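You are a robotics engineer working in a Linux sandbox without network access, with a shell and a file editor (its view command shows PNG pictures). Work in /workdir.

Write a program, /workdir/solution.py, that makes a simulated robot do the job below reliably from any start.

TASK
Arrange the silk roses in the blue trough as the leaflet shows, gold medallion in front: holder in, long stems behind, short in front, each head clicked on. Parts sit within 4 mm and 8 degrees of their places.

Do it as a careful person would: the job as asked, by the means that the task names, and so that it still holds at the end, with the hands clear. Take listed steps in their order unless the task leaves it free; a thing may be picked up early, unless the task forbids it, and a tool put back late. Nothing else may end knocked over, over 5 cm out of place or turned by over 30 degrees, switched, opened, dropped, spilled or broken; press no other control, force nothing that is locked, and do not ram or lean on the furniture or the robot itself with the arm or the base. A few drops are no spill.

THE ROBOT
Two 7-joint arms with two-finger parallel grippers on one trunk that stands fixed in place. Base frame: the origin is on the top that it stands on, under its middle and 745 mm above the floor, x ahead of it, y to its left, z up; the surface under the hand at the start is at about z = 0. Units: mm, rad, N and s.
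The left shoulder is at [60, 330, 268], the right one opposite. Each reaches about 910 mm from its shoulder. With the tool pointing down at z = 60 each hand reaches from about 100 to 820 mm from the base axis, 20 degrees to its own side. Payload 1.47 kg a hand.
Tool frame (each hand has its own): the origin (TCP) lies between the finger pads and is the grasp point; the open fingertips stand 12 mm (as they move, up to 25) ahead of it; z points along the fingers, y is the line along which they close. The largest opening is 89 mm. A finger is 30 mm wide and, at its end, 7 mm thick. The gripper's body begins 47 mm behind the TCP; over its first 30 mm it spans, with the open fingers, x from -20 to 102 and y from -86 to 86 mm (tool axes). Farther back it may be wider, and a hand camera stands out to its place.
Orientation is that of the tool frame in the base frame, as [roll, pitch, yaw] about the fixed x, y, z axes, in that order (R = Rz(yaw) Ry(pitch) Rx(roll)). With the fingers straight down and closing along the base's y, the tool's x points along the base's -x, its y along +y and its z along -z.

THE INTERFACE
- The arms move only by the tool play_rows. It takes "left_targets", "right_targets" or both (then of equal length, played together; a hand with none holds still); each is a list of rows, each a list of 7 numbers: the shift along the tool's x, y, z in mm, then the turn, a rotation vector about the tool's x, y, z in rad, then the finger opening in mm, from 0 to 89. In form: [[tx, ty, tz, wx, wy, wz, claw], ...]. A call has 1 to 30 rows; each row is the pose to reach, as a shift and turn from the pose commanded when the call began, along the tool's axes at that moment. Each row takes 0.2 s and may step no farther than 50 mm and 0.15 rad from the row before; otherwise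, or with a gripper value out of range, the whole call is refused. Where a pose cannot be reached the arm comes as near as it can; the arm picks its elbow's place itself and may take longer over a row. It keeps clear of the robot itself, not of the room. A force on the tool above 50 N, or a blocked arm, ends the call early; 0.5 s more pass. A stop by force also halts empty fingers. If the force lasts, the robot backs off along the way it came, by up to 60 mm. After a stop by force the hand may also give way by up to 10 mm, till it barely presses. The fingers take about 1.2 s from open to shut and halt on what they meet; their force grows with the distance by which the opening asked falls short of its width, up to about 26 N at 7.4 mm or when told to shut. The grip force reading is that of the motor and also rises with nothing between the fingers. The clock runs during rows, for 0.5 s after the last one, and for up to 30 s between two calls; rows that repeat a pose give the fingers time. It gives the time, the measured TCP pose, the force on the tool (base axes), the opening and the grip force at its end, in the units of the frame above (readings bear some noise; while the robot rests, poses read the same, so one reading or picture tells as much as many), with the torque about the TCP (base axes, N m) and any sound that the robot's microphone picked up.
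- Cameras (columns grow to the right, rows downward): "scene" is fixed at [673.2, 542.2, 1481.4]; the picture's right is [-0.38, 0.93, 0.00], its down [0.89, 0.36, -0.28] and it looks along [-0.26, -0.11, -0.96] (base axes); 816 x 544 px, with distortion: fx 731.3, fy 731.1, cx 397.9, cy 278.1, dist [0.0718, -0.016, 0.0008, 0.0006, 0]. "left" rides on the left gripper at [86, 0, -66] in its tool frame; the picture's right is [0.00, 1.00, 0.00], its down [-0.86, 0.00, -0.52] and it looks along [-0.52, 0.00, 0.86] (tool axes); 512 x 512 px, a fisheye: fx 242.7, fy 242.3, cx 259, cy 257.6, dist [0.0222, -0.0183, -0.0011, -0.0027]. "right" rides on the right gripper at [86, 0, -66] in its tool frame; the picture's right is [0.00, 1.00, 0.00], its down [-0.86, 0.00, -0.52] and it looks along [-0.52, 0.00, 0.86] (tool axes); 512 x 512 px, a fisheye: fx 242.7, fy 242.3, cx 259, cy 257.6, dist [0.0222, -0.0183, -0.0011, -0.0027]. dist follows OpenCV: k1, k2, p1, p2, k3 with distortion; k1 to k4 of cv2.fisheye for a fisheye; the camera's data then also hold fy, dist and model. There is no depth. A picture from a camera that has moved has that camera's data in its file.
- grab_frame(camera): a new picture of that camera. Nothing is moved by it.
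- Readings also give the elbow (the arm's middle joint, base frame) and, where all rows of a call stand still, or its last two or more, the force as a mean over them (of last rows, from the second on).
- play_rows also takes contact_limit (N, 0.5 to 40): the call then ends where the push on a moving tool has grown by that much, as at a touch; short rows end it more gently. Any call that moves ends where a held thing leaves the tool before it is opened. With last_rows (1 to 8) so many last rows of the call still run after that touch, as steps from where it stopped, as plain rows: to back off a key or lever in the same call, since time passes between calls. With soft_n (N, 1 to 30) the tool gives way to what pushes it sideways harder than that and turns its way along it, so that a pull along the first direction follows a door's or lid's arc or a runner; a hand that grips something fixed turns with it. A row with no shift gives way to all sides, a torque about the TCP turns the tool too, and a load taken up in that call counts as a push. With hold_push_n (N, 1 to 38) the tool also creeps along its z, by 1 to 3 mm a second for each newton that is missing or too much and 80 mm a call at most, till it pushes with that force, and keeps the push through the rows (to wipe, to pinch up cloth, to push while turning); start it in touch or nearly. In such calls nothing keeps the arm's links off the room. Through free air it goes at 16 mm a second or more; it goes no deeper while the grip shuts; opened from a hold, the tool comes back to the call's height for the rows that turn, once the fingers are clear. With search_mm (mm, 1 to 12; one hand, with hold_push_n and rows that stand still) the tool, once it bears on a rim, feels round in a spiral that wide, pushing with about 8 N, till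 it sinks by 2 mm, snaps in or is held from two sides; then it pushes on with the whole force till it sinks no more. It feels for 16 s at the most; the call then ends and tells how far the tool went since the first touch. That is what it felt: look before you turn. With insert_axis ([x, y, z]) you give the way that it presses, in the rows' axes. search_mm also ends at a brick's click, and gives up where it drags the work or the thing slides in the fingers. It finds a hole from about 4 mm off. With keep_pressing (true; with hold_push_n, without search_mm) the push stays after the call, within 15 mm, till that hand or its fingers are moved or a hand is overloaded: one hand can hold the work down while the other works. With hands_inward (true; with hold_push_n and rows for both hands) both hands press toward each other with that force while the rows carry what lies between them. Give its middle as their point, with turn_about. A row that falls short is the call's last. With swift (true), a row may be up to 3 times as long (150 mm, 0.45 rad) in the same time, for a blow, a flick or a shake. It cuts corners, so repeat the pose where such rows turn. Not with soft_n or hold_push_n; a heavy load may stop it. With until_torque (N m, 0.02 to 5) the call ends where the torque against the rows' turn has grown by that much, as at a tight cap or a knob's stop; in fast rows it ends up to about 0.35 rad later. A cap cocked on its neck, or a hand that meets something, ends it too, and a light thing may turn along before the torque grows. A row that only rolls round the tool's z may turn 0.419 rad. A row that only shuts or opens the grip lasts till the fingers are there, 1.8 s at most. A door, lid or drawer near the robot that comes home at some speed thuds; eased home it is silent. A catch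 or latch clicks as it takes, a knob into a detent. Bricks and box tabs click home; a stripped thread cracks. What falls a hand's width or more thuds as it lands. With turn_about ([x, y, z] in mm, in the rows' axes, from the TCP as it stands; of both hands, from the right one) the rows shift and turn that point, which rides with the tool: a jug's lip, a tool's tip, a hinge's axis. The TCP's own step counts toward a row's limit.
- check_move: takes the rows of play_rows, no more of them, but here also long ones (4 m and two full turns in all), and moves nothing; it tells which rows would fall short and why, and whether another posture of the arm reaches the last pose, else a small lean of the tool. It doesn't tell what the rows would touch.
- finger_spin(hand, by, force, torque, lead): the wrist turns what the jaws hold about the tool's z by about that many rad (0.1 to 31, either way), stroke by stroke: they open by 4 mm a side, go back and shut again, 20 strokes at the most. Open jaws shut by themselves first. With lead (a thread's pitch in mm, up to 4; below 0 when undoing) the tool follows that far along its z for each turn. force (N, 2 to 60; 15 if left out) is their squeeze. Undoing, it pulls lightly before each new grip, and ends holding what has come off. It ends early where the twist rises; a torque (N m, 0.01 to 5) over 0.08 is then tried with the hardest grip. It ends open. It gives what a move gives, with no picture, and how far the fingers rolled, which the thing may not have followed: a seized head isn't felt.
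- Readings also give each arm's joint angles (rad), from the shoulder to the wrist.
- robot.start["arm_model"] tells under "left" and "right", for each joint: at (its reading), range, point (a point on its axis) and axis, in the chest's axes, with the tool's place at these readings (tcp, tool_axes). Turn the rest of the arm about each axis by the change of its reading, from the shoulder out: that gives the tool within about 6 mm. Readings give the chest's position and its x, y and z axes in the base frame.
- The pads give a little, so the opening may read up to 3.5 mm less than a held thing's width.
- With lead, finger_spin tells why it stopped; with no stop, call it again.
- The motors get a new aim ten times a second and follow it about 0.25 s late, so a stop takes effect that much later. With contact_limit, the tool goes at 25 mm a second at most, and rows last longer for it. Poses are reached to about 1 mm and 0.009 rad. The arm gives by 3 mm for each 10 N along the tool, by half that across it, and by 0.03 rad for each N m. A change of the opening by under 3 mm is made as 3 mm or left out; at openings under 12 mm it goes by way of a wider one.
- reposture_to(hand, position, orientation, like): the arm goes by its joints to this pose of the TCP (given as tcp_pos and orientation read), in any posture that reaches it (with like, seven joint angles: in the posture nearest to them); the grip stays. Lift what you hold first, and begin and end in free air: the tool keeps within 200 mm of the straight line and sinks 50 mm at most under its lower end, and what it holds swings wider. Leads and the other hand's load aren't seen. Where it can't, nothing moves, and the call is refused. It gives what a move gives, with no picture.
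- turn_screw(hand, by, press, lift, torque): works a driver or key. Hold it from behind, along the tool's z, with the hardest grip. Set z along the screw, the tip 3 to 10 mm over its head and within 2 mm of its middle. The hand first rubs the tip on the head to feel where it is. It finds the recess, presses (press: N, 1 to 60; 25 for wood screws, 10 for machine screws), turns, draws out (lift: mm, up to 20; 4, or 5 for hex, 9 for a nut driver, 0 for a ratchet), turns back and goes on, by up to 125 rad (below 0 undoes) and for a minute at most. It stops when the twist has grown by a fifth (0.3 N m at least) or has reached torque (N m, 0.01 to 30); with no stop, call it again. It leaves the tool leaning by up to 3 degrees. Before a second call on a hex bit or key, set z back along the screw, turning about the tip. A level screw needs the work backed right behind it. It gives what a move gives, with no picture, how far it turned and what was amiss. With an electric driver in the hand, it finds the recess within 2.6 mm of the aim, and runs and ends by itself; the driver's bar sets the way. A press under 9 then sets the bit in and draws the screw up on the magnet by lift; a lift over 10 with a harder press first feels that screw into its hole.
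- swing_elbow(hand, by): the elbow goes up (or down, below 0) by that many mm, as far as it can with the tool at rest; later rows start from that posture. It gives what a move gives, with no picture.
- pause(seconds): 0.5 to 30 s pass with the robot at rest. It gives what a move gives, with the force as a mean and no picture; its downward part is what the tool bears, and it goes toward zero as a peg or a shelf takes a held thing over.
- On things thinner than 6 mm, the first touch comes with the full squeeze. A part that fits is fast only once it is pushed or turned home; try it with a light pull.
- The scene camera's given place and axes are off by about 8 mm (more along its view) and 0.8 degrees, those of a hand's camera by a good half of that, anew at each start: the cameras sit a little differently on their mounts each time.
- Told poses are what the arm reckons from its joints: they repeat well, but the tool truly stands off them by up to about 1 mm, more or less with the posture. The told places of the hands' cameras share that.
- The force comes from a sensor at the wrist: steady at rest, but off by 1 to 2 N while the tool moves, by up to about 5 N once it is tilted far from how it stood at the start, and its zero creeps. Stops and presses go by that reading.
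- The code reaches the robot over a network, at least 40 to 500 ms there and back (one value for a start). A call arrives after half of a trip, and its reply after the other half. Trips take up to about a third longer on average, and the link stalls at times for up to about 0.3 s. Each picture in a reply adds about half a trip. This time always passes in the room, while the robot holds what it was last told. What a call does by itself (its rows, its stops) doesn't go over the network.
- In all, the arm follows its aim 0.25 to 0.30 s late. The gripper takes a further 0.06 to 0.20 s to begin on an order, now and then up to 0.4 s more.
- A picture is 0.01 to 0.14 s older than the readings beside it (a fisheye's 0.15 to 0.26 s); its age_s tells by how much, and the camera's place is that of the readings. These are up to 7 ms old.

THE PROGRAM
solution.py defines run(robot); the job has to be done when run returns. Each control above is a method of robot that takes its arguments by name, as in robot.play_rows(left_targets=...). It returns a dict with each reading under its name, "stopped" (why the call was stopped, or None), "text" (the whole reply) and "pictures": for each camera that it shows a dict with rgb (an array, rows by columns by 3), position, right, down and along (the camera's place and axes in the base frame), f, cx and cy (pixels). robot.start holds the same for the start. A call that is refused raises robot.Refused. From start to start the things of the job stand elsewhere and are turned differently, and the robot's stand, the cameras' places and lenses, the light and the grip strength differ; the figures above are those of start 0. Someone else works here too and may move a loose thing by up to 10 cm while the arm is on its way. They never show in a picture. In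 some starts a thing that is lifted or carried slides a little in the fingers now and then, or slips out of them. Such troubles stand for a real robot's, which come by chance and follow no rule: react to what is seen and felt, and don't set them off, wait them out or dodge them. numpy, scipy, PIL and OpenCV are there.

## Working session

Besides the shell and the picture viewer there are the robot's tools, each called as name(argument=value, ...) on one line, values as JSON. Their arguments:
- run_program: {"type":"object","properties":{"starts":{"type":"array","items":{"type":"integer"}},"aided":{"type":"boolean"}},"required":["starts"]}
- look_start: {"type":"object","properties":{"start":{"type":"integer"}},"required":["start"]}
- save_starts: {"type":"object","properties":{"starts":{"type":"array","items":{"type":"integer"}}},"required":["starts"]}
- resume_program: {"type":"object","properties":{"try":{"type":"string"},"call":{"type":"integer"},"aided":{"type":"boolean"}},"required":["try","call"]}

Start 0 reads:
time_s: 0.0
left_tcp_pos: [408.8, 464.4, 326.0]
left_orientation: [-3.141, 0.0, 3.14]
left_ft_force: [0.0, 0.0, 0.0]
left_moment: [0.0, 0.0, 0.0]
left_finger_gap: 88.8
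left_gripper_force: 0.0
left_joint angles: [-0.574, -0.363, 0.171, 2.115, 0.061, 1.384, 2.714]
left_elbow: [18.2, 292.1, 559.9]
right_tcp_pos: [461.8, 28.7, 352.2]
right_orientation: [-3.141, 0.0, 3.142]
right_ft_force: [0.0, 0.0, 0.0]
right_moment: [0.0, 0.0, 0.0]
right_finger_gap: 88.8
right_gripper_force: 0.1
right_joint angles: [0.597, 0.227, 0.159, 1.405, -0.035, 1.511, -2.389]
right_elbow: [152.2, -257.9, 542.1]
chest position: [-0.0, -0.1, 267.9]
chest axes: [[1.0, -0.0004, 0.0], [0.0004, 1.0, 0.0], [0.0, 0.0, 1.0]]
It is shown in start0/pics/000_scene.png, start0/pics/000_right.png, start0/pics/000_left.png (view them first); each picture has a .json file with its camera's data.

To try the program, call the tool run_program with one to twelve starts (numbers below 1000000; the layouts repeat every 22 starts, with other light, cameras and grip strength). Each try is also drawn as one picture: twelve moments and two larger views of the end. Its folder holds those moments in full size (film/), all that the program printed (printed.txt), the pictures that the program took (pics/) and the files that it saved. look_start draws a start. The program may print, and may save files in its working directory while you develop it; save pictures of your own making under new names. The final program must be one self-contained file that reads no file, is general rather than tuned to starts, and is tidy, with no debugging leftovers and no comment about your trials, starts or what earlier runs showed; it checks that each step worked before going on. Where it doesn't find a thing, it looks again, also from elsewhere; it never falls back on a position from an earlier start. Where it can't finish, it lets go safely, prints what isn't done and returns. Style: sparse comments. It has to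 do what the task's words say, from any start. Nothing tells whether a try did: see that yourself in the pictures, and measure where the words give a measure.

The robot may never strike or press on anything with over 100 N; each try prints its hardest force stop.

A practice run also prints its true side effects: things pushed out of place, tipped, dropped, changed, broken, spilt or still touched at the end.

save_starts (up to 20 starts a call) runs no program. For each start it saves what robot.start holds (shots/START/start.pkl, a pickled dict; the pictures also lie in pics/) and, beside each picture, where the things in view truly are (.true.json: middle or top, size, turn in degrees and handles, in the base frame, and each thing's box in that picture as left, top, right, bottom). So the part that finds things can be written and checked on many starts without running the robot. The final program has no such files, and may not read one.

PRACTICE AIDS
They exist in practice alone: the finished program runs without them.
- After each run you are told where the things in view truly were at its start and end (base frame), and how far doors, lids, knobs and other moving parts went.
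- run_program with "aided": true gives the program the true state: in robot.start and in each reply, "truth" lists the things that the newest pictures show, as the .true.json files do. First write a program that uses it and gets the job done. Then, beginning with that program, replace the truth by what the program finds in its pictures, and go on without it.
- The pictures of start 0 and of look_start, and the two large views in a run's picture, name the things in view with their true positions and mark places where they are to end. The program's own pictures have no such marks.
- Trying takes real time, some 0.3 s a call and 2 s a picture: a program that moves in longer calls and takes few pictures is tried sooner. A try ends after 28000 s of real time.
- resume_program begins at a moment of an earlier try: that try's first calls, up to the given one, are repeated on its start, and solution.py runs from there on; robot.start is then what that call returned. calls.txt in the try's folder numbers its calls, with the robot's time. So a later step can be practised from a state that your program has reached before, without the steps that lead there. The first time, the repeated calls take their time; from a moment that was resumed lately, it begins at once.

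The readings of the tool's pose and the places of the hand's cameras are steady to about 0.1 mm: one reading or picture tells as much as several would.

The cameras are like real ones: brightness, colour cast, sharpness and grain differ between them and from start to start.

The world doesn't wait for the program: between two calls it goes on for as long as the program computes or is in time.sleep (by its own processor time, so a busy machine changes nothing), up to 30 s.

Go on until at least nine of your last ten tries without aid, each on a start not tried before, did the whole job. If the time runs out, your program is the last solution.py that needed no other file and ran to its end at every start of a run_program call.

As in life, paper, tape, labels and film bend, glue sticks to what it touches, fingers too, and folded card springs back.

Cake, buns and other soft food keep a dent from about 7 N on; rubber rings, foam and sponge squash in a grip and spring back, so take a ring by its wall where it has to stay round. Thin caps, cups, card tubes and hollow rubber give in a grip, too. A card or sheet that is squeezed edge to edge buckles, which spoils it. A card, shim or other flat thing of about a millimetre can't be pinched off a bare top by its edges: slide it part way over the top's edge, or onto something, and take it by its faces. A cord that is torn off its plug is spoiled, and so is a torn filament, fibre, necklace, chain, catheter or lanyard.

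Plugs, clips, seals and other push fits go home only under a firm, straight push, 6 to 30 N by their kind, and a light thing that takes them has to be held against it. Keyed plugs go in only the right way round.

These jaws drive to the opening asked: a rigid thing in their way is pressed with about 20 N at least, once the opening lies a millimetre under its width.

```bash
cd /workdir; ls -laR . | head -50; cat start0/pics/*.json
```

```text
.:
total 16
drwxr-xr-x  4 agent agent 4096 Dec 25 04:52 .
drwxr-xr-x 22 root  root  4096 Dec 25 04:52 ..
drwxr-xr-x  2 agent agent 4096 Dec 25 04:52 pics
drwxr-xr-x  3 agent agent 4096 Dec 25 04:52 start0

./pics:
total 8
drwxr-xr-x 2 agent agent 4096 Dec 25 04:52 .
drwxr-xr-x 4 agent agent 4096 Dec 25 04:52 ..

./start0:
total 12
drwxr-xr-x 3 agent agent 4096 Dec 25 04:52 .
drwxr-xr-x 4 agent agent 4096 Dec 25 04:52 ..
drwxr-xr-x 2 agent agent 4096 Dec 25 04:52 pics

./start0/pics:
total 1384
drwxr-xr-x 2 agent agent   4096 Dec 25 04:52 .
drwxr-xr-x 3 agent agent   4096 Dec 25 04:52 ..
-rw-r--r-- 1 agent agent    270 Jan  1  1970 000_left.json
-rw-r--r-- 1 agent agent 348282 Jan  1  1970 000_left.png
-rw-r--r-- 1 agent agent    268 Jan  1  1970 000_right.json
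-rw-r--r-- 1 agent agent 404219 Jan  1  1970 000_right.png
-rw-r--r-- 1 agent agent    271 Jan  1  1970 000_scene.json
-rw-r--r-- 1 agent agent 635645 Jan  1  1970 000_scene.png
{"position": [322.1, 464.6, 392.3], "right": [0.0011, 1.0, 0.0012], "down": [0.8558, -0.0016, 0.5173], "along": [0.5173, 0.0005, -0.8558], "f": 242.7, "cx": 259.0, "cy": 257.6, "fy": 242.3, "dist": [0.0222, -0.0183, -0.0011, -0.0027], "model": "fisheye", "age_s": 0.245}{"position": [374.4, 29.0, 419.0], "right": [0.0002, 1.0, 0.0004], "down": [0.856, -0.0003, 0.5169], "along": [0.5169, 0.0003, -0.8561], "f": 242.7, "cx": 259.0, "cy": 257.6, "fy": 242.3, "dist": [0.0222, -0.0183, -0.0011, -0.0027], "model": "fisheye", "age_s": 0.224}{"position": [673.2, 542.2, 1481.4], "right": [-0.3758, 0.9267, 0.0], "down": [0.8895, 0.3607, -0.2805], "along": [-0.26, -0.1054, -0.9598], "f": 731.3, "cx": 397.9, "cy": 278.1, "fy": 731.1, "dist": [0.0718, -0.016, 0.0008, 0.0006, 0], "model": "radial", "age_s": 0.039}
```

View /workdir/start0/pics/000_scene.png

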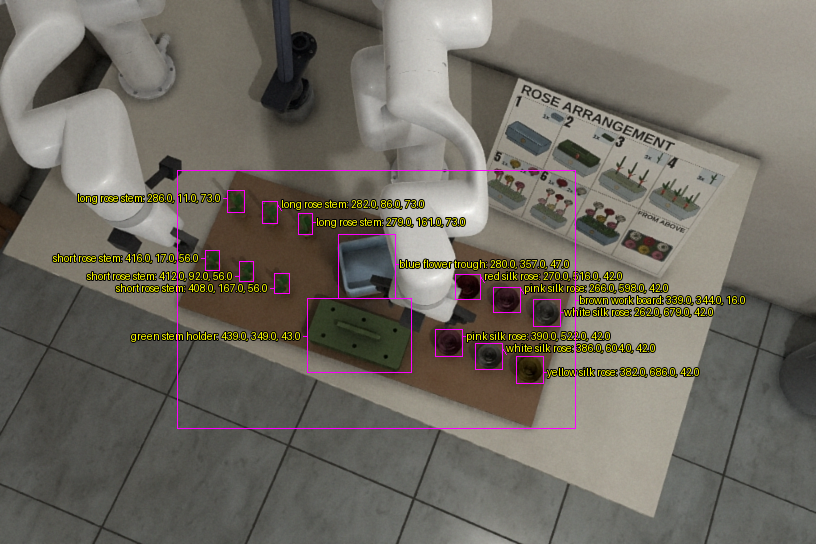

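View /workdir/start0/pics/000_right.png

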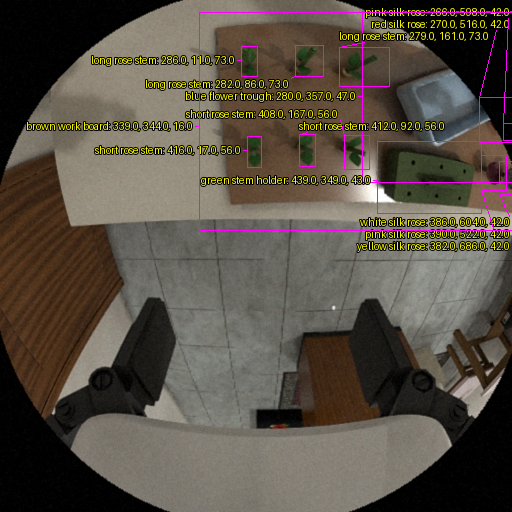

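View /workdir/start0/pics/000_left.png

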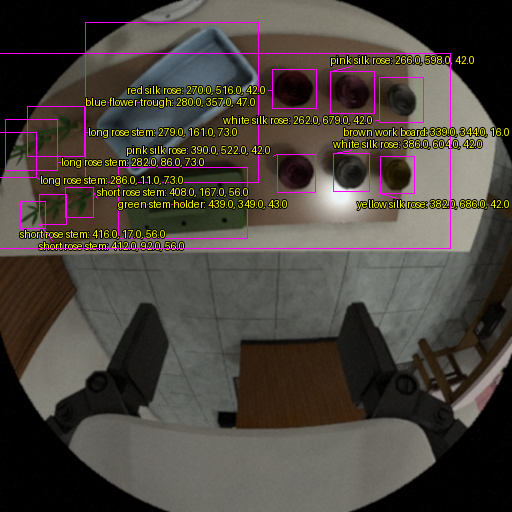

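save_starts(starts=[0,1,2,3,4,5,6,7,8,9,10,11,12,13,14,15,16,17,18,19])

```text
shots/0: start.pkl, pics/000_scene.true.json, pics/000_right.true.json, pics/000_left.true.json
shots/1: start.pkl, pics/000_scene.true.json, pics/000_right.true.json, pics/000_left.true.json
shots/2: start.pkl, pics/000_scene.true.json, pics/000_right.true.json, pics/000_left.true.json
shots/3: start.pkl, pics/000_scene.true.json, pics/000_right.true.json, pics/000_left.true.json
shots/4: start.pkl, pics/000_scene.true.json, pics/000_right.true.json, pics/000_left.true.json
shots/5: start.pkl, pics/000_scene.true.json, pics/000_right.true.json, pics/000_left.true.json
shots/6: start.pkl, pics/000_scene.true.json, pics/000_right.true.json, pics/000_left.true.json
shots/7: start.pkl, pics/000_scene.true.json, pics/000_right.true.json, pics/000_left.true.json
shots/8: start.pkl, pics/000_scene.true.json, pics/000_right.true.json, pics/000_left.true.json
shots/9: start.pkl, pics/000_scene.true.json, pics/000_right.true.json, pics/000_left.true.json
shots/10: start.pkl, pics/000_scene.true.json, pics/000_right.true.json, pics/000_left.true.json
shots/11: start.pkl, pics/000_scene.true.json, pics/000_right.true.json, pics/000_left.true.json
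shots/12: start.pkl, pics/000_scene.true.json, pics/000_right.true.json, pics/000_left.true.json
shots/13: start.pkl, pics/000_scene.true.json, pics/000_right.true.json, pics/000_left.true.json
shots/14: start.pkl, pics/000_scene.true.json, pics/000_right.true.json, pics/000_left.true.json
shots/15: start.pkl, pics/000_scene.true.json, pics/000_right.true.json, pics/000_left.true.json
shots/16: start.pkl, pics/000_scene.true.json, pics/000_right.true.json, pics/000_left.true.json
shots/17: start.pkl, pics/000_scene.true.json, pics/000_right.true.json, pics/000_left.true.json
shots/18: start.pkl, pics/000_scene.true.json, pics/000_right.true.json, pics/000_left.true.json
shots/19: start.pkl, pics/000_scene.true.json, pics/000_right.true.json, pics/000_left.true.json
```

```bash
cd /workdir; ls -R shots | head -40; nproc; free -g; python3 -c "import cv2, scipy, numpy; print(cv2.__version__, scipy.__version__, numpy.__version__)"; pip list 2>/dev/null
```

```text
shots:
0
1
10
11
12
13
14
15
16
17
18
19
2
3
4
5
6
7
8
9

shots/0:
pics
start.pkl

shots/0/pics:
000_left.json
000_left.png
000_left.true.json
000_right.json
000_right.png
000_right.true.json
000_scene.json
000_scene.png
000_scene.true.json

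shots/1:
pics
start.pkl
2
               total        used        free      shared  buff/cache   available
Mem:               3           0           3           0           0           3
Swap:              0           0           0
4.12.0 1.16.1 2.3.5
```

```bash
cd /workdir; cat shots/0/pics/000_scene.true.json; echo; cat shots/0/pics/000_left.true.json; echo; python3 -c "
import pickle
d=pickle.load(open('shots/0/start.pkl','rb'))
for k,v in d.items():
    if k=='pictures':
        for c,p in v.items(): print(c,{a:(b if a!='rgb' else b.shape) for a,b in p.items()})
    else: print(k,repr(v))
"
```

```text
{"time_s": 0.0, "things": [{"name": "blue flower trough", "centre": [280.0, 357.0, 47.0], "size": [210.0, 105.0, 76.0], "yaw": 123.0, "tilt": 0, "foot_top_z": [9.0, 85.0], "box": [338, 234, 395, 298]}, {"name": "green stem holder", "centre": [439.0, 349.0, 43.0], "size": [194.0, 89.0, 68.0], "yaw": 93.0, "tilt": 0, "foot_top_z": [9.0, 77.0], "box": [307, 298, 411, 372]}, {"name": "long rose stem", "centre": [286.0, 11.0, 73.0], "size": [45.0, 20.0, 128.0], "yaw": -177.0, "tilt": 0, "foot_top_z": [9.0, 137.0], "box": [227, 190, 244, 212]}, {"name": "long rose stem", "centre": [282.0, 86.0, 73.0], "size": [45.0, 20.0, 128.0], "yaw": -177.0, "tilt": 0, "foot_top_z": [9.0, 137.0], "box": [262, 201, 277, 223]}, {"name": "long rose stem", "centre": [279.0, 161.0, 73.0], "size": [45.0, 20.0, 128.0], "yaw": -177.0, "tilt": 0, "foot_top_z": [9.0, 137.0], "box": [298, 213, 312, 234]}, {"name": "short rose stem", "centre": [416.0, 17.0, 56.0], "size": [45.0, 20.0, 93.0], "yaw": -177.0, "tilt": 0, "foot_top_z": [9.0, 102.0], "box": [205, 250, 219, 270]}, {"name": "short rose stem", "centre": [412.0, 92.0, 56.0], "size": [45.0, 20.0, 93.0], "yaw": -177.0, "tilt": 0, "foot_top_z":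 [9.0, 102.0], "box": [239, 261, 253, 281]}, {"name": "short rose stem", "centre": [408.0, 167.0, 56.0], "size": [45.0, 20.0, 93.0], "yaw": -177.0, "tilt": 0, "foot_top_z": [9.0, 102.0], "box": [274, 273, 289, 293]}, {"name": "white silk rose", "centre": [386.0, 604.0, 42.0], "size": [49.0, 49.0, 41.0], "yaw": 93.0, "tilt": 0, "foot_top_z": [21.0, 62.0], "box": [475, 343, 502, 369]}, {"name": "red silk rose", "centre": [270.0, 516.0, 42.0], "size": [49.0, 49.0, 41.0], "yaw": 93.0, "tilt": 0, "foot_top_z": [21.0, 62.0], "box": [455, 274, 480, 299]}, {"name": "white silk rose", "centre": [262.0, 679.0, 42.0], "size": [49.0, 49.0, 41.0], "yaw": 93.0, "tilt": 0, "foot_top_z": [21.0, 62.0], "box": [533, 299, 560, 326]}, {"name": "pink silk rose", "centre": [390.0, 522.0, 42.0], "size": [49.0, 49.0, 41.0], "yaw": 93.0, "tilt": 0, "foot_top_z": [21.0, 62.0], "box": [435, 329, 462, 356]}, {"name": "yellow silk rose", "centre": [382.0, 686.0, 42.0], "size": [49.0, 49.0, 41.0], "yaw": 93.0, "tilt": 0, "foot_top_z": [21.0, 62.0], "box": [516, 356, 543, 383]}, {"name": "pink silk rose", "centre": [266.0, 598.0, 42.0], "size": [49.0, 49.0, 41.0], "yaw": 93.0, "tilt": 0, "foot_top_z": [21.0, 62.0], "box": [493, 287, 520, 312]}, {"name": "brown work board", "centre": [339.0, 344.0, 16.0], "size": [760.0, 320.0, 31.0], "yaw": 93.0, "tilt": 0, "foot_top_z": [0.0, 31.0], "box": [177, 170, 575, 428]}]}
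{"time_s": 0.0, "things": [{"name": "blue flower trough", "centre": [280.0, 357.0, 47.0], "size": [210.0, 105.0, 76.0], "yaw": 123.0, "tilt": 0, "foot_top_z": [9.0, 85.0], "box": [85, 22, 258, 182]}, {"name": "green stem holder", "centre": [439.0, 349.0, 43.0], "size": [194.0, 89.0, 68.0], "yaw": 93.0, "tilt": 0, "foot_top_z": [9.0, 77.0], "box": [118, 167, 247, 238]}, {"name": "long rose stem", "centre": [286.0, 11.0, 73.0], "size": [45.0, 20.0, 128.0], "yaw": -177.0, "tilt": 0, "foot_top_z": [9.0, 137.0], "box": [-5, 132, 36, 177]}, {"name": "long rose stem", "centre": [282.0, 86.0, 73.0], "size": [45.0, 20.0, 128.0], "yaw": -177.0, "tilt": 0, "foot_top_z": [9.0, 137.0], "box": [5, 119, 57, 170]}, {"name": "long rose stem", "centre": [279.0, 161.0, 73.0], "size": [45.0, 20.0, 128.0], "yaw": -177.0, "tilt": 0, "foot_top_z": [9.0, 137.0], "box": [27, 106, 84, 156]}, {"name": "short rose stem", "centre": [416.0, 17.0, 56.0], "size": [45.0, 20.0, 93.0], "yaw": -177.0, "tilt": 0, "foot_top_z": [9.0, 102.0], "box": [20, 201, 45, 228]}, {"name": "short rose stem", "centre": [412.0, 92.0, 56.0], "size": [45.0, 20.0, 93.0], "yaw": -177.0, "tilt": 0, "foot_top_z": [9.0, 102.0], "box": [39, 194, 66, 224]}, {"name": "short rose stem", "centre": [408.0, 167.0, 56.0], "size": [45.0, 20.0, 93.0], "yaw": -177.0, "tilt": 0, "foot_top_z": [9.0, 102.0], "box": [65, 187, 93, 217]}, {"name": "white silk rose", "centre": [386.0, 604.0, 42.0], "size": [49.0, 49.0, 41.0], "yaw": 93.0, "tilt": 0, "foot_top_z": [21.0, 62.0], "box": [333, 153, 369, 191]}, {"name": "red silk rose", "centre": [270.0, 516.0, 42.0], "size": [49.0, 49.0, 41.0], "yaw": 93.0, "tilt": 0, "foot_top_z": [21.0, 62.0], "box": [272, 69, 316, 108]}, {"name": "white silk rose", "centre": [262.0, 679.0, 42.0], "size": [49.0, 49.0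, 41.0], "yaw": 93.0, "tilt": 0, "foot_top_z": [21.0, 62.0], "box": [379, 77, 423, 122]}, {"name": "pink silk rose", "centre": [390.0, 522.0, 42.0], "size": [49.0, 49.0, 41.0], "yaw": 93.0, "tilt": 0, "foot_top_z": [21.0, 62.0], "box": [277, 154, 315, 192]}, {"name": "yellow silk rose", "centre": [382.0, 686.0, 42.0], "size": [49.0, 49.0, 41.0], "yaw": 93.0, "tilt": 0, "foot_top_z": [21.0, 62.0], "box": [380, 156, 414, 193]}, {"name": "pink silk rose", "centre": [266.0, 598.0, 42.0], "size": [49.0, 49.0, 41.0], "yaw": 93.0, "tilt": 0, "foot_top_z": [21.0, 62.0], "box": [330, 71, 374, 113]}, {"name": "brown work board", "centre": [339.0, 344.0, 16.0], "size": [760.0, 320.0, 31.0], "yaw": 93.0, "tilt": 0, "foot_top_z": [0.0, 31.0], "box": [-5, 53, 450, 248]}]}
stopped None
text 'time_s: 0.0\nleft_tcp_pos: [408.8, 464.4, 326.0]\nleft_orientation: [-3.141, 0.0, 3.14]\nleft_ft_force: [0.0, 0.0, 0.0]\nleft_moment: [0.0, 0.0, 0.0]\nleft_finger_gap: 88.8\nleft_gripper_force: 0.0\nleft_joint angles: [-0.574, -0.363, 0.171, 2.115, 0.061, 1.384, 2.714]\nleft_elbow: [18.2, 292.1, 559.9]\nright_tcp_pos: [461.8, 28.7, 352.2]\nright_orientation: [-3.141, 0.0, 3.142]\nright_ft_force: [0.0, 0.0, 0.0]\nright_moment: [0.0, 0.0, 0.0]\nright_finger_gap: 88.8\nright_gripper_force: 0.1\nright_joint angles: [0.597, 0.227, 0.159, 1.405, -0.035, 1.511, -2.389]\nright_elbow: [152.2, -257.9, 542.1]\nchest position: [-0.0, -0.1, 267.9]\nchest axes: [[1.0, -0.0004, 0.0], [0.0004, 1.0, 0.0], [0.0, 0.0, 1.0]]'
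time_s 0.0
left_tcp_pos [408.8, 464.4, 326.0]
left_orientation [-3.141, 0.0, 3.14]
left_ft_force [0.0, 0.0, 0.0]
left_moment [0.0, 0.0, 0.0]
left_finger_gap 88.8
left_gripper_force 0.0
left_joint angles [-0.574, -0.363, 0.171, 2.115, 0.061, 1.384, 2.714]
left_elbow [18.2, 292.1, 559.9]
right_tcp_pos [461.8, 28.7, 352.2]
right_orientation [-3.141, 0.0, 3.142]
right_ft_force [0.0, 0.0, 0.0]
right_moment [0.0, 0.0, 0.0]
right_finger_gap 88.8
right_gripper_force 0.1
right_joint angles [0.597, 0.227, 0.159, 1.405, -0.035, 1.511, -2.389]
right_elbow [152.2, -257.9, 542.1]
chest position [-0.0, -0.1, 267.9]
chest axes [[1.0, -0.0004, 0.0], [0.0004, 1.0, 0.0], [0.0, 0.0, 1.0]]
scene {'position': array([ 673.2,  542.2, 1481.4]), 'right': array([-0.3758,  0.9267,  0.    ]), 'down': array([ 0.8895,  0.3607, -0.2805]), 'along': array([-0.26  , -0.1054, -0.9598]), 'f': 731.3, 'cx': 397.9, 'cy': 278.1, 'fy': 731.1, 'dist': array([ 0.0718, -0.016 ,  0.0008,  0.0006,  0.    ]), 'model': 'radial', 'age_s': 0.039, 'rgb': (544, 816, 3)}
right {'position': array([374.4,  29. , 419. ]), 'right': array([2.e-04, 1.e+00, 4.e-04]), 'down': array([ 8.560e-01, -3.000e-04,  5.169e-01]), 'along': array([ 5.169e-01,  3.000e-04, -8.561e-01]), 'f': 242.7, 'cx': 259.0, 'cy': 257.6, 'fy': 242.3, 'dist': array([ 0.0222, -0.0183, -0.0011, -0.0027]), 'model': 'fisheye', 'age_s': 0.224, 'rgb': (512, 512, 3)}
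left {'position': array([322.1, 464.6, 392.3]), 'right': array([0.0011, 1.    , 0.0012]), 'down': array([ 0.8558, -0.0016,  0.5173]), 'along': array([ 5.173e-01,  5.000e-04, -8.558e-01]), 'f': 242.7, 'cx': 259.0, 'cy': 257.6, 'fy': 242.3, 'dist': array([ 0.0222, -0.0183, -0.0011, -0.0027]), 'model': 'fisheye', 'age_s': 0.245, 'rgb': (512, 512, 3)}
arm_model {'left': {'at': [-0.57439, -0.36338, 0.17069, 2.11621, 0.06109, 1.3837, 2.71434], 'range': [[-3.05433, 3.05433], [-2.02458, 2.05949], [-3.05433, 3.05433], [-0.05236, 3.15905], [-3.05433, 3.05433], [-1.65806, 3.10669], [-3.05433, 3.05433]], 'point': [[60.0, 330.0, 0.0], [60.0, 330.0, 0.0], [-27.4, 273.4, 273.9], [18.0, 292.2, 292.3], [339.5, 432.9, 304.8], [339.5, 432.9, 304.8], [408.7, 464.4, 207.9]], 'axis': [[0.0, 0.0, -1.0], [-0.5434, 0.8395, 0.0], [0.2984, 0.1932, -0.9347], [-0.4022, 0.9136, 0.0604], [-0.8948, -0.4062, 0.1854], [-0.4133, 0.9106, 0.0004], [-0.0004, -0.0006, 1.0]], 'slides': [False, False, False, False, False, False, False], 'tcp': [408.8, 464.5, 58.1], 'tool_axes': [[-1.0, 0.0011, -0.0004], [0.0011, 1.0, 0.0006], [0.0004, 0.0006, -1.0]]}, 'right': {'at': [0.59638, 0.22672, 0.1583, 1.40569, -0.0356, 1.51215, -2.38848], 'range': [[-3.05433, 3.05433], [-2.02458, 2.05949], [-3.05433, 3.05433], [-0.05236, 3.15905], [-3.05433, 3.05433], [-1.65806, 3.10669], [-3.05433, 3.05433]], 'point': [[60.0, -330.0, 0.0], [60.0, -330.0, 0.0], [114.5, -293.0, 285.5], [151.6, -257.8, 273.9], [406.3, -22.9, 331.1], [406.3, -22.9, 331.1], [461.8, 29.1, 234.1]], 'axis': [[0.0, 0.0, 1.0], [-0.5617, 0.8273, 0.0], [0.1859, 0.1262, 0.9744], [-0.6818, 0.7307, 0.0354], [0.7284, 0.6826, -0.0587], [-0.6838, 0.7297, -0.0001], [-0.0001, -0.0001, -1.0]], 'slides': [False, False, False, False, False, False, False], 'tcp': [461.8, 29.0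, 84.3], 'tool_axes': [[-1.0, 0.0002, 0.0001], [0.0002, 1.0, -0.0001], [-0.0001, -0.0001, -1.0]]}}
```

```bash
cd /workdir; mkdir -p v; python3 -c "
import cv2,numpy as np
ims=[cv2.imread(f'shots/{i}/pics/000_scene.png') for i in range(20)]
for k in range(4):
    a=ims[k*5:k*5+5]
for k,(lo,hi) in enumerate([(0,6),(6,12),(12,18)]):
    a=ims[lo:hi]
    cv2.imwrite(f'v/m{k}.png',np.vstack([np.hstack(a[0:2]),np.hstack(a[2:4]),np.hstack(a[4:6])]))
im=ims[0]
cv2.imwrite('v/leaf.png',cv2.resize(im[60:300,470:750],None,fx=4,fy=4,interpolation=cv2.INTER_CUBIC))
"
```

```text
(no output)
```

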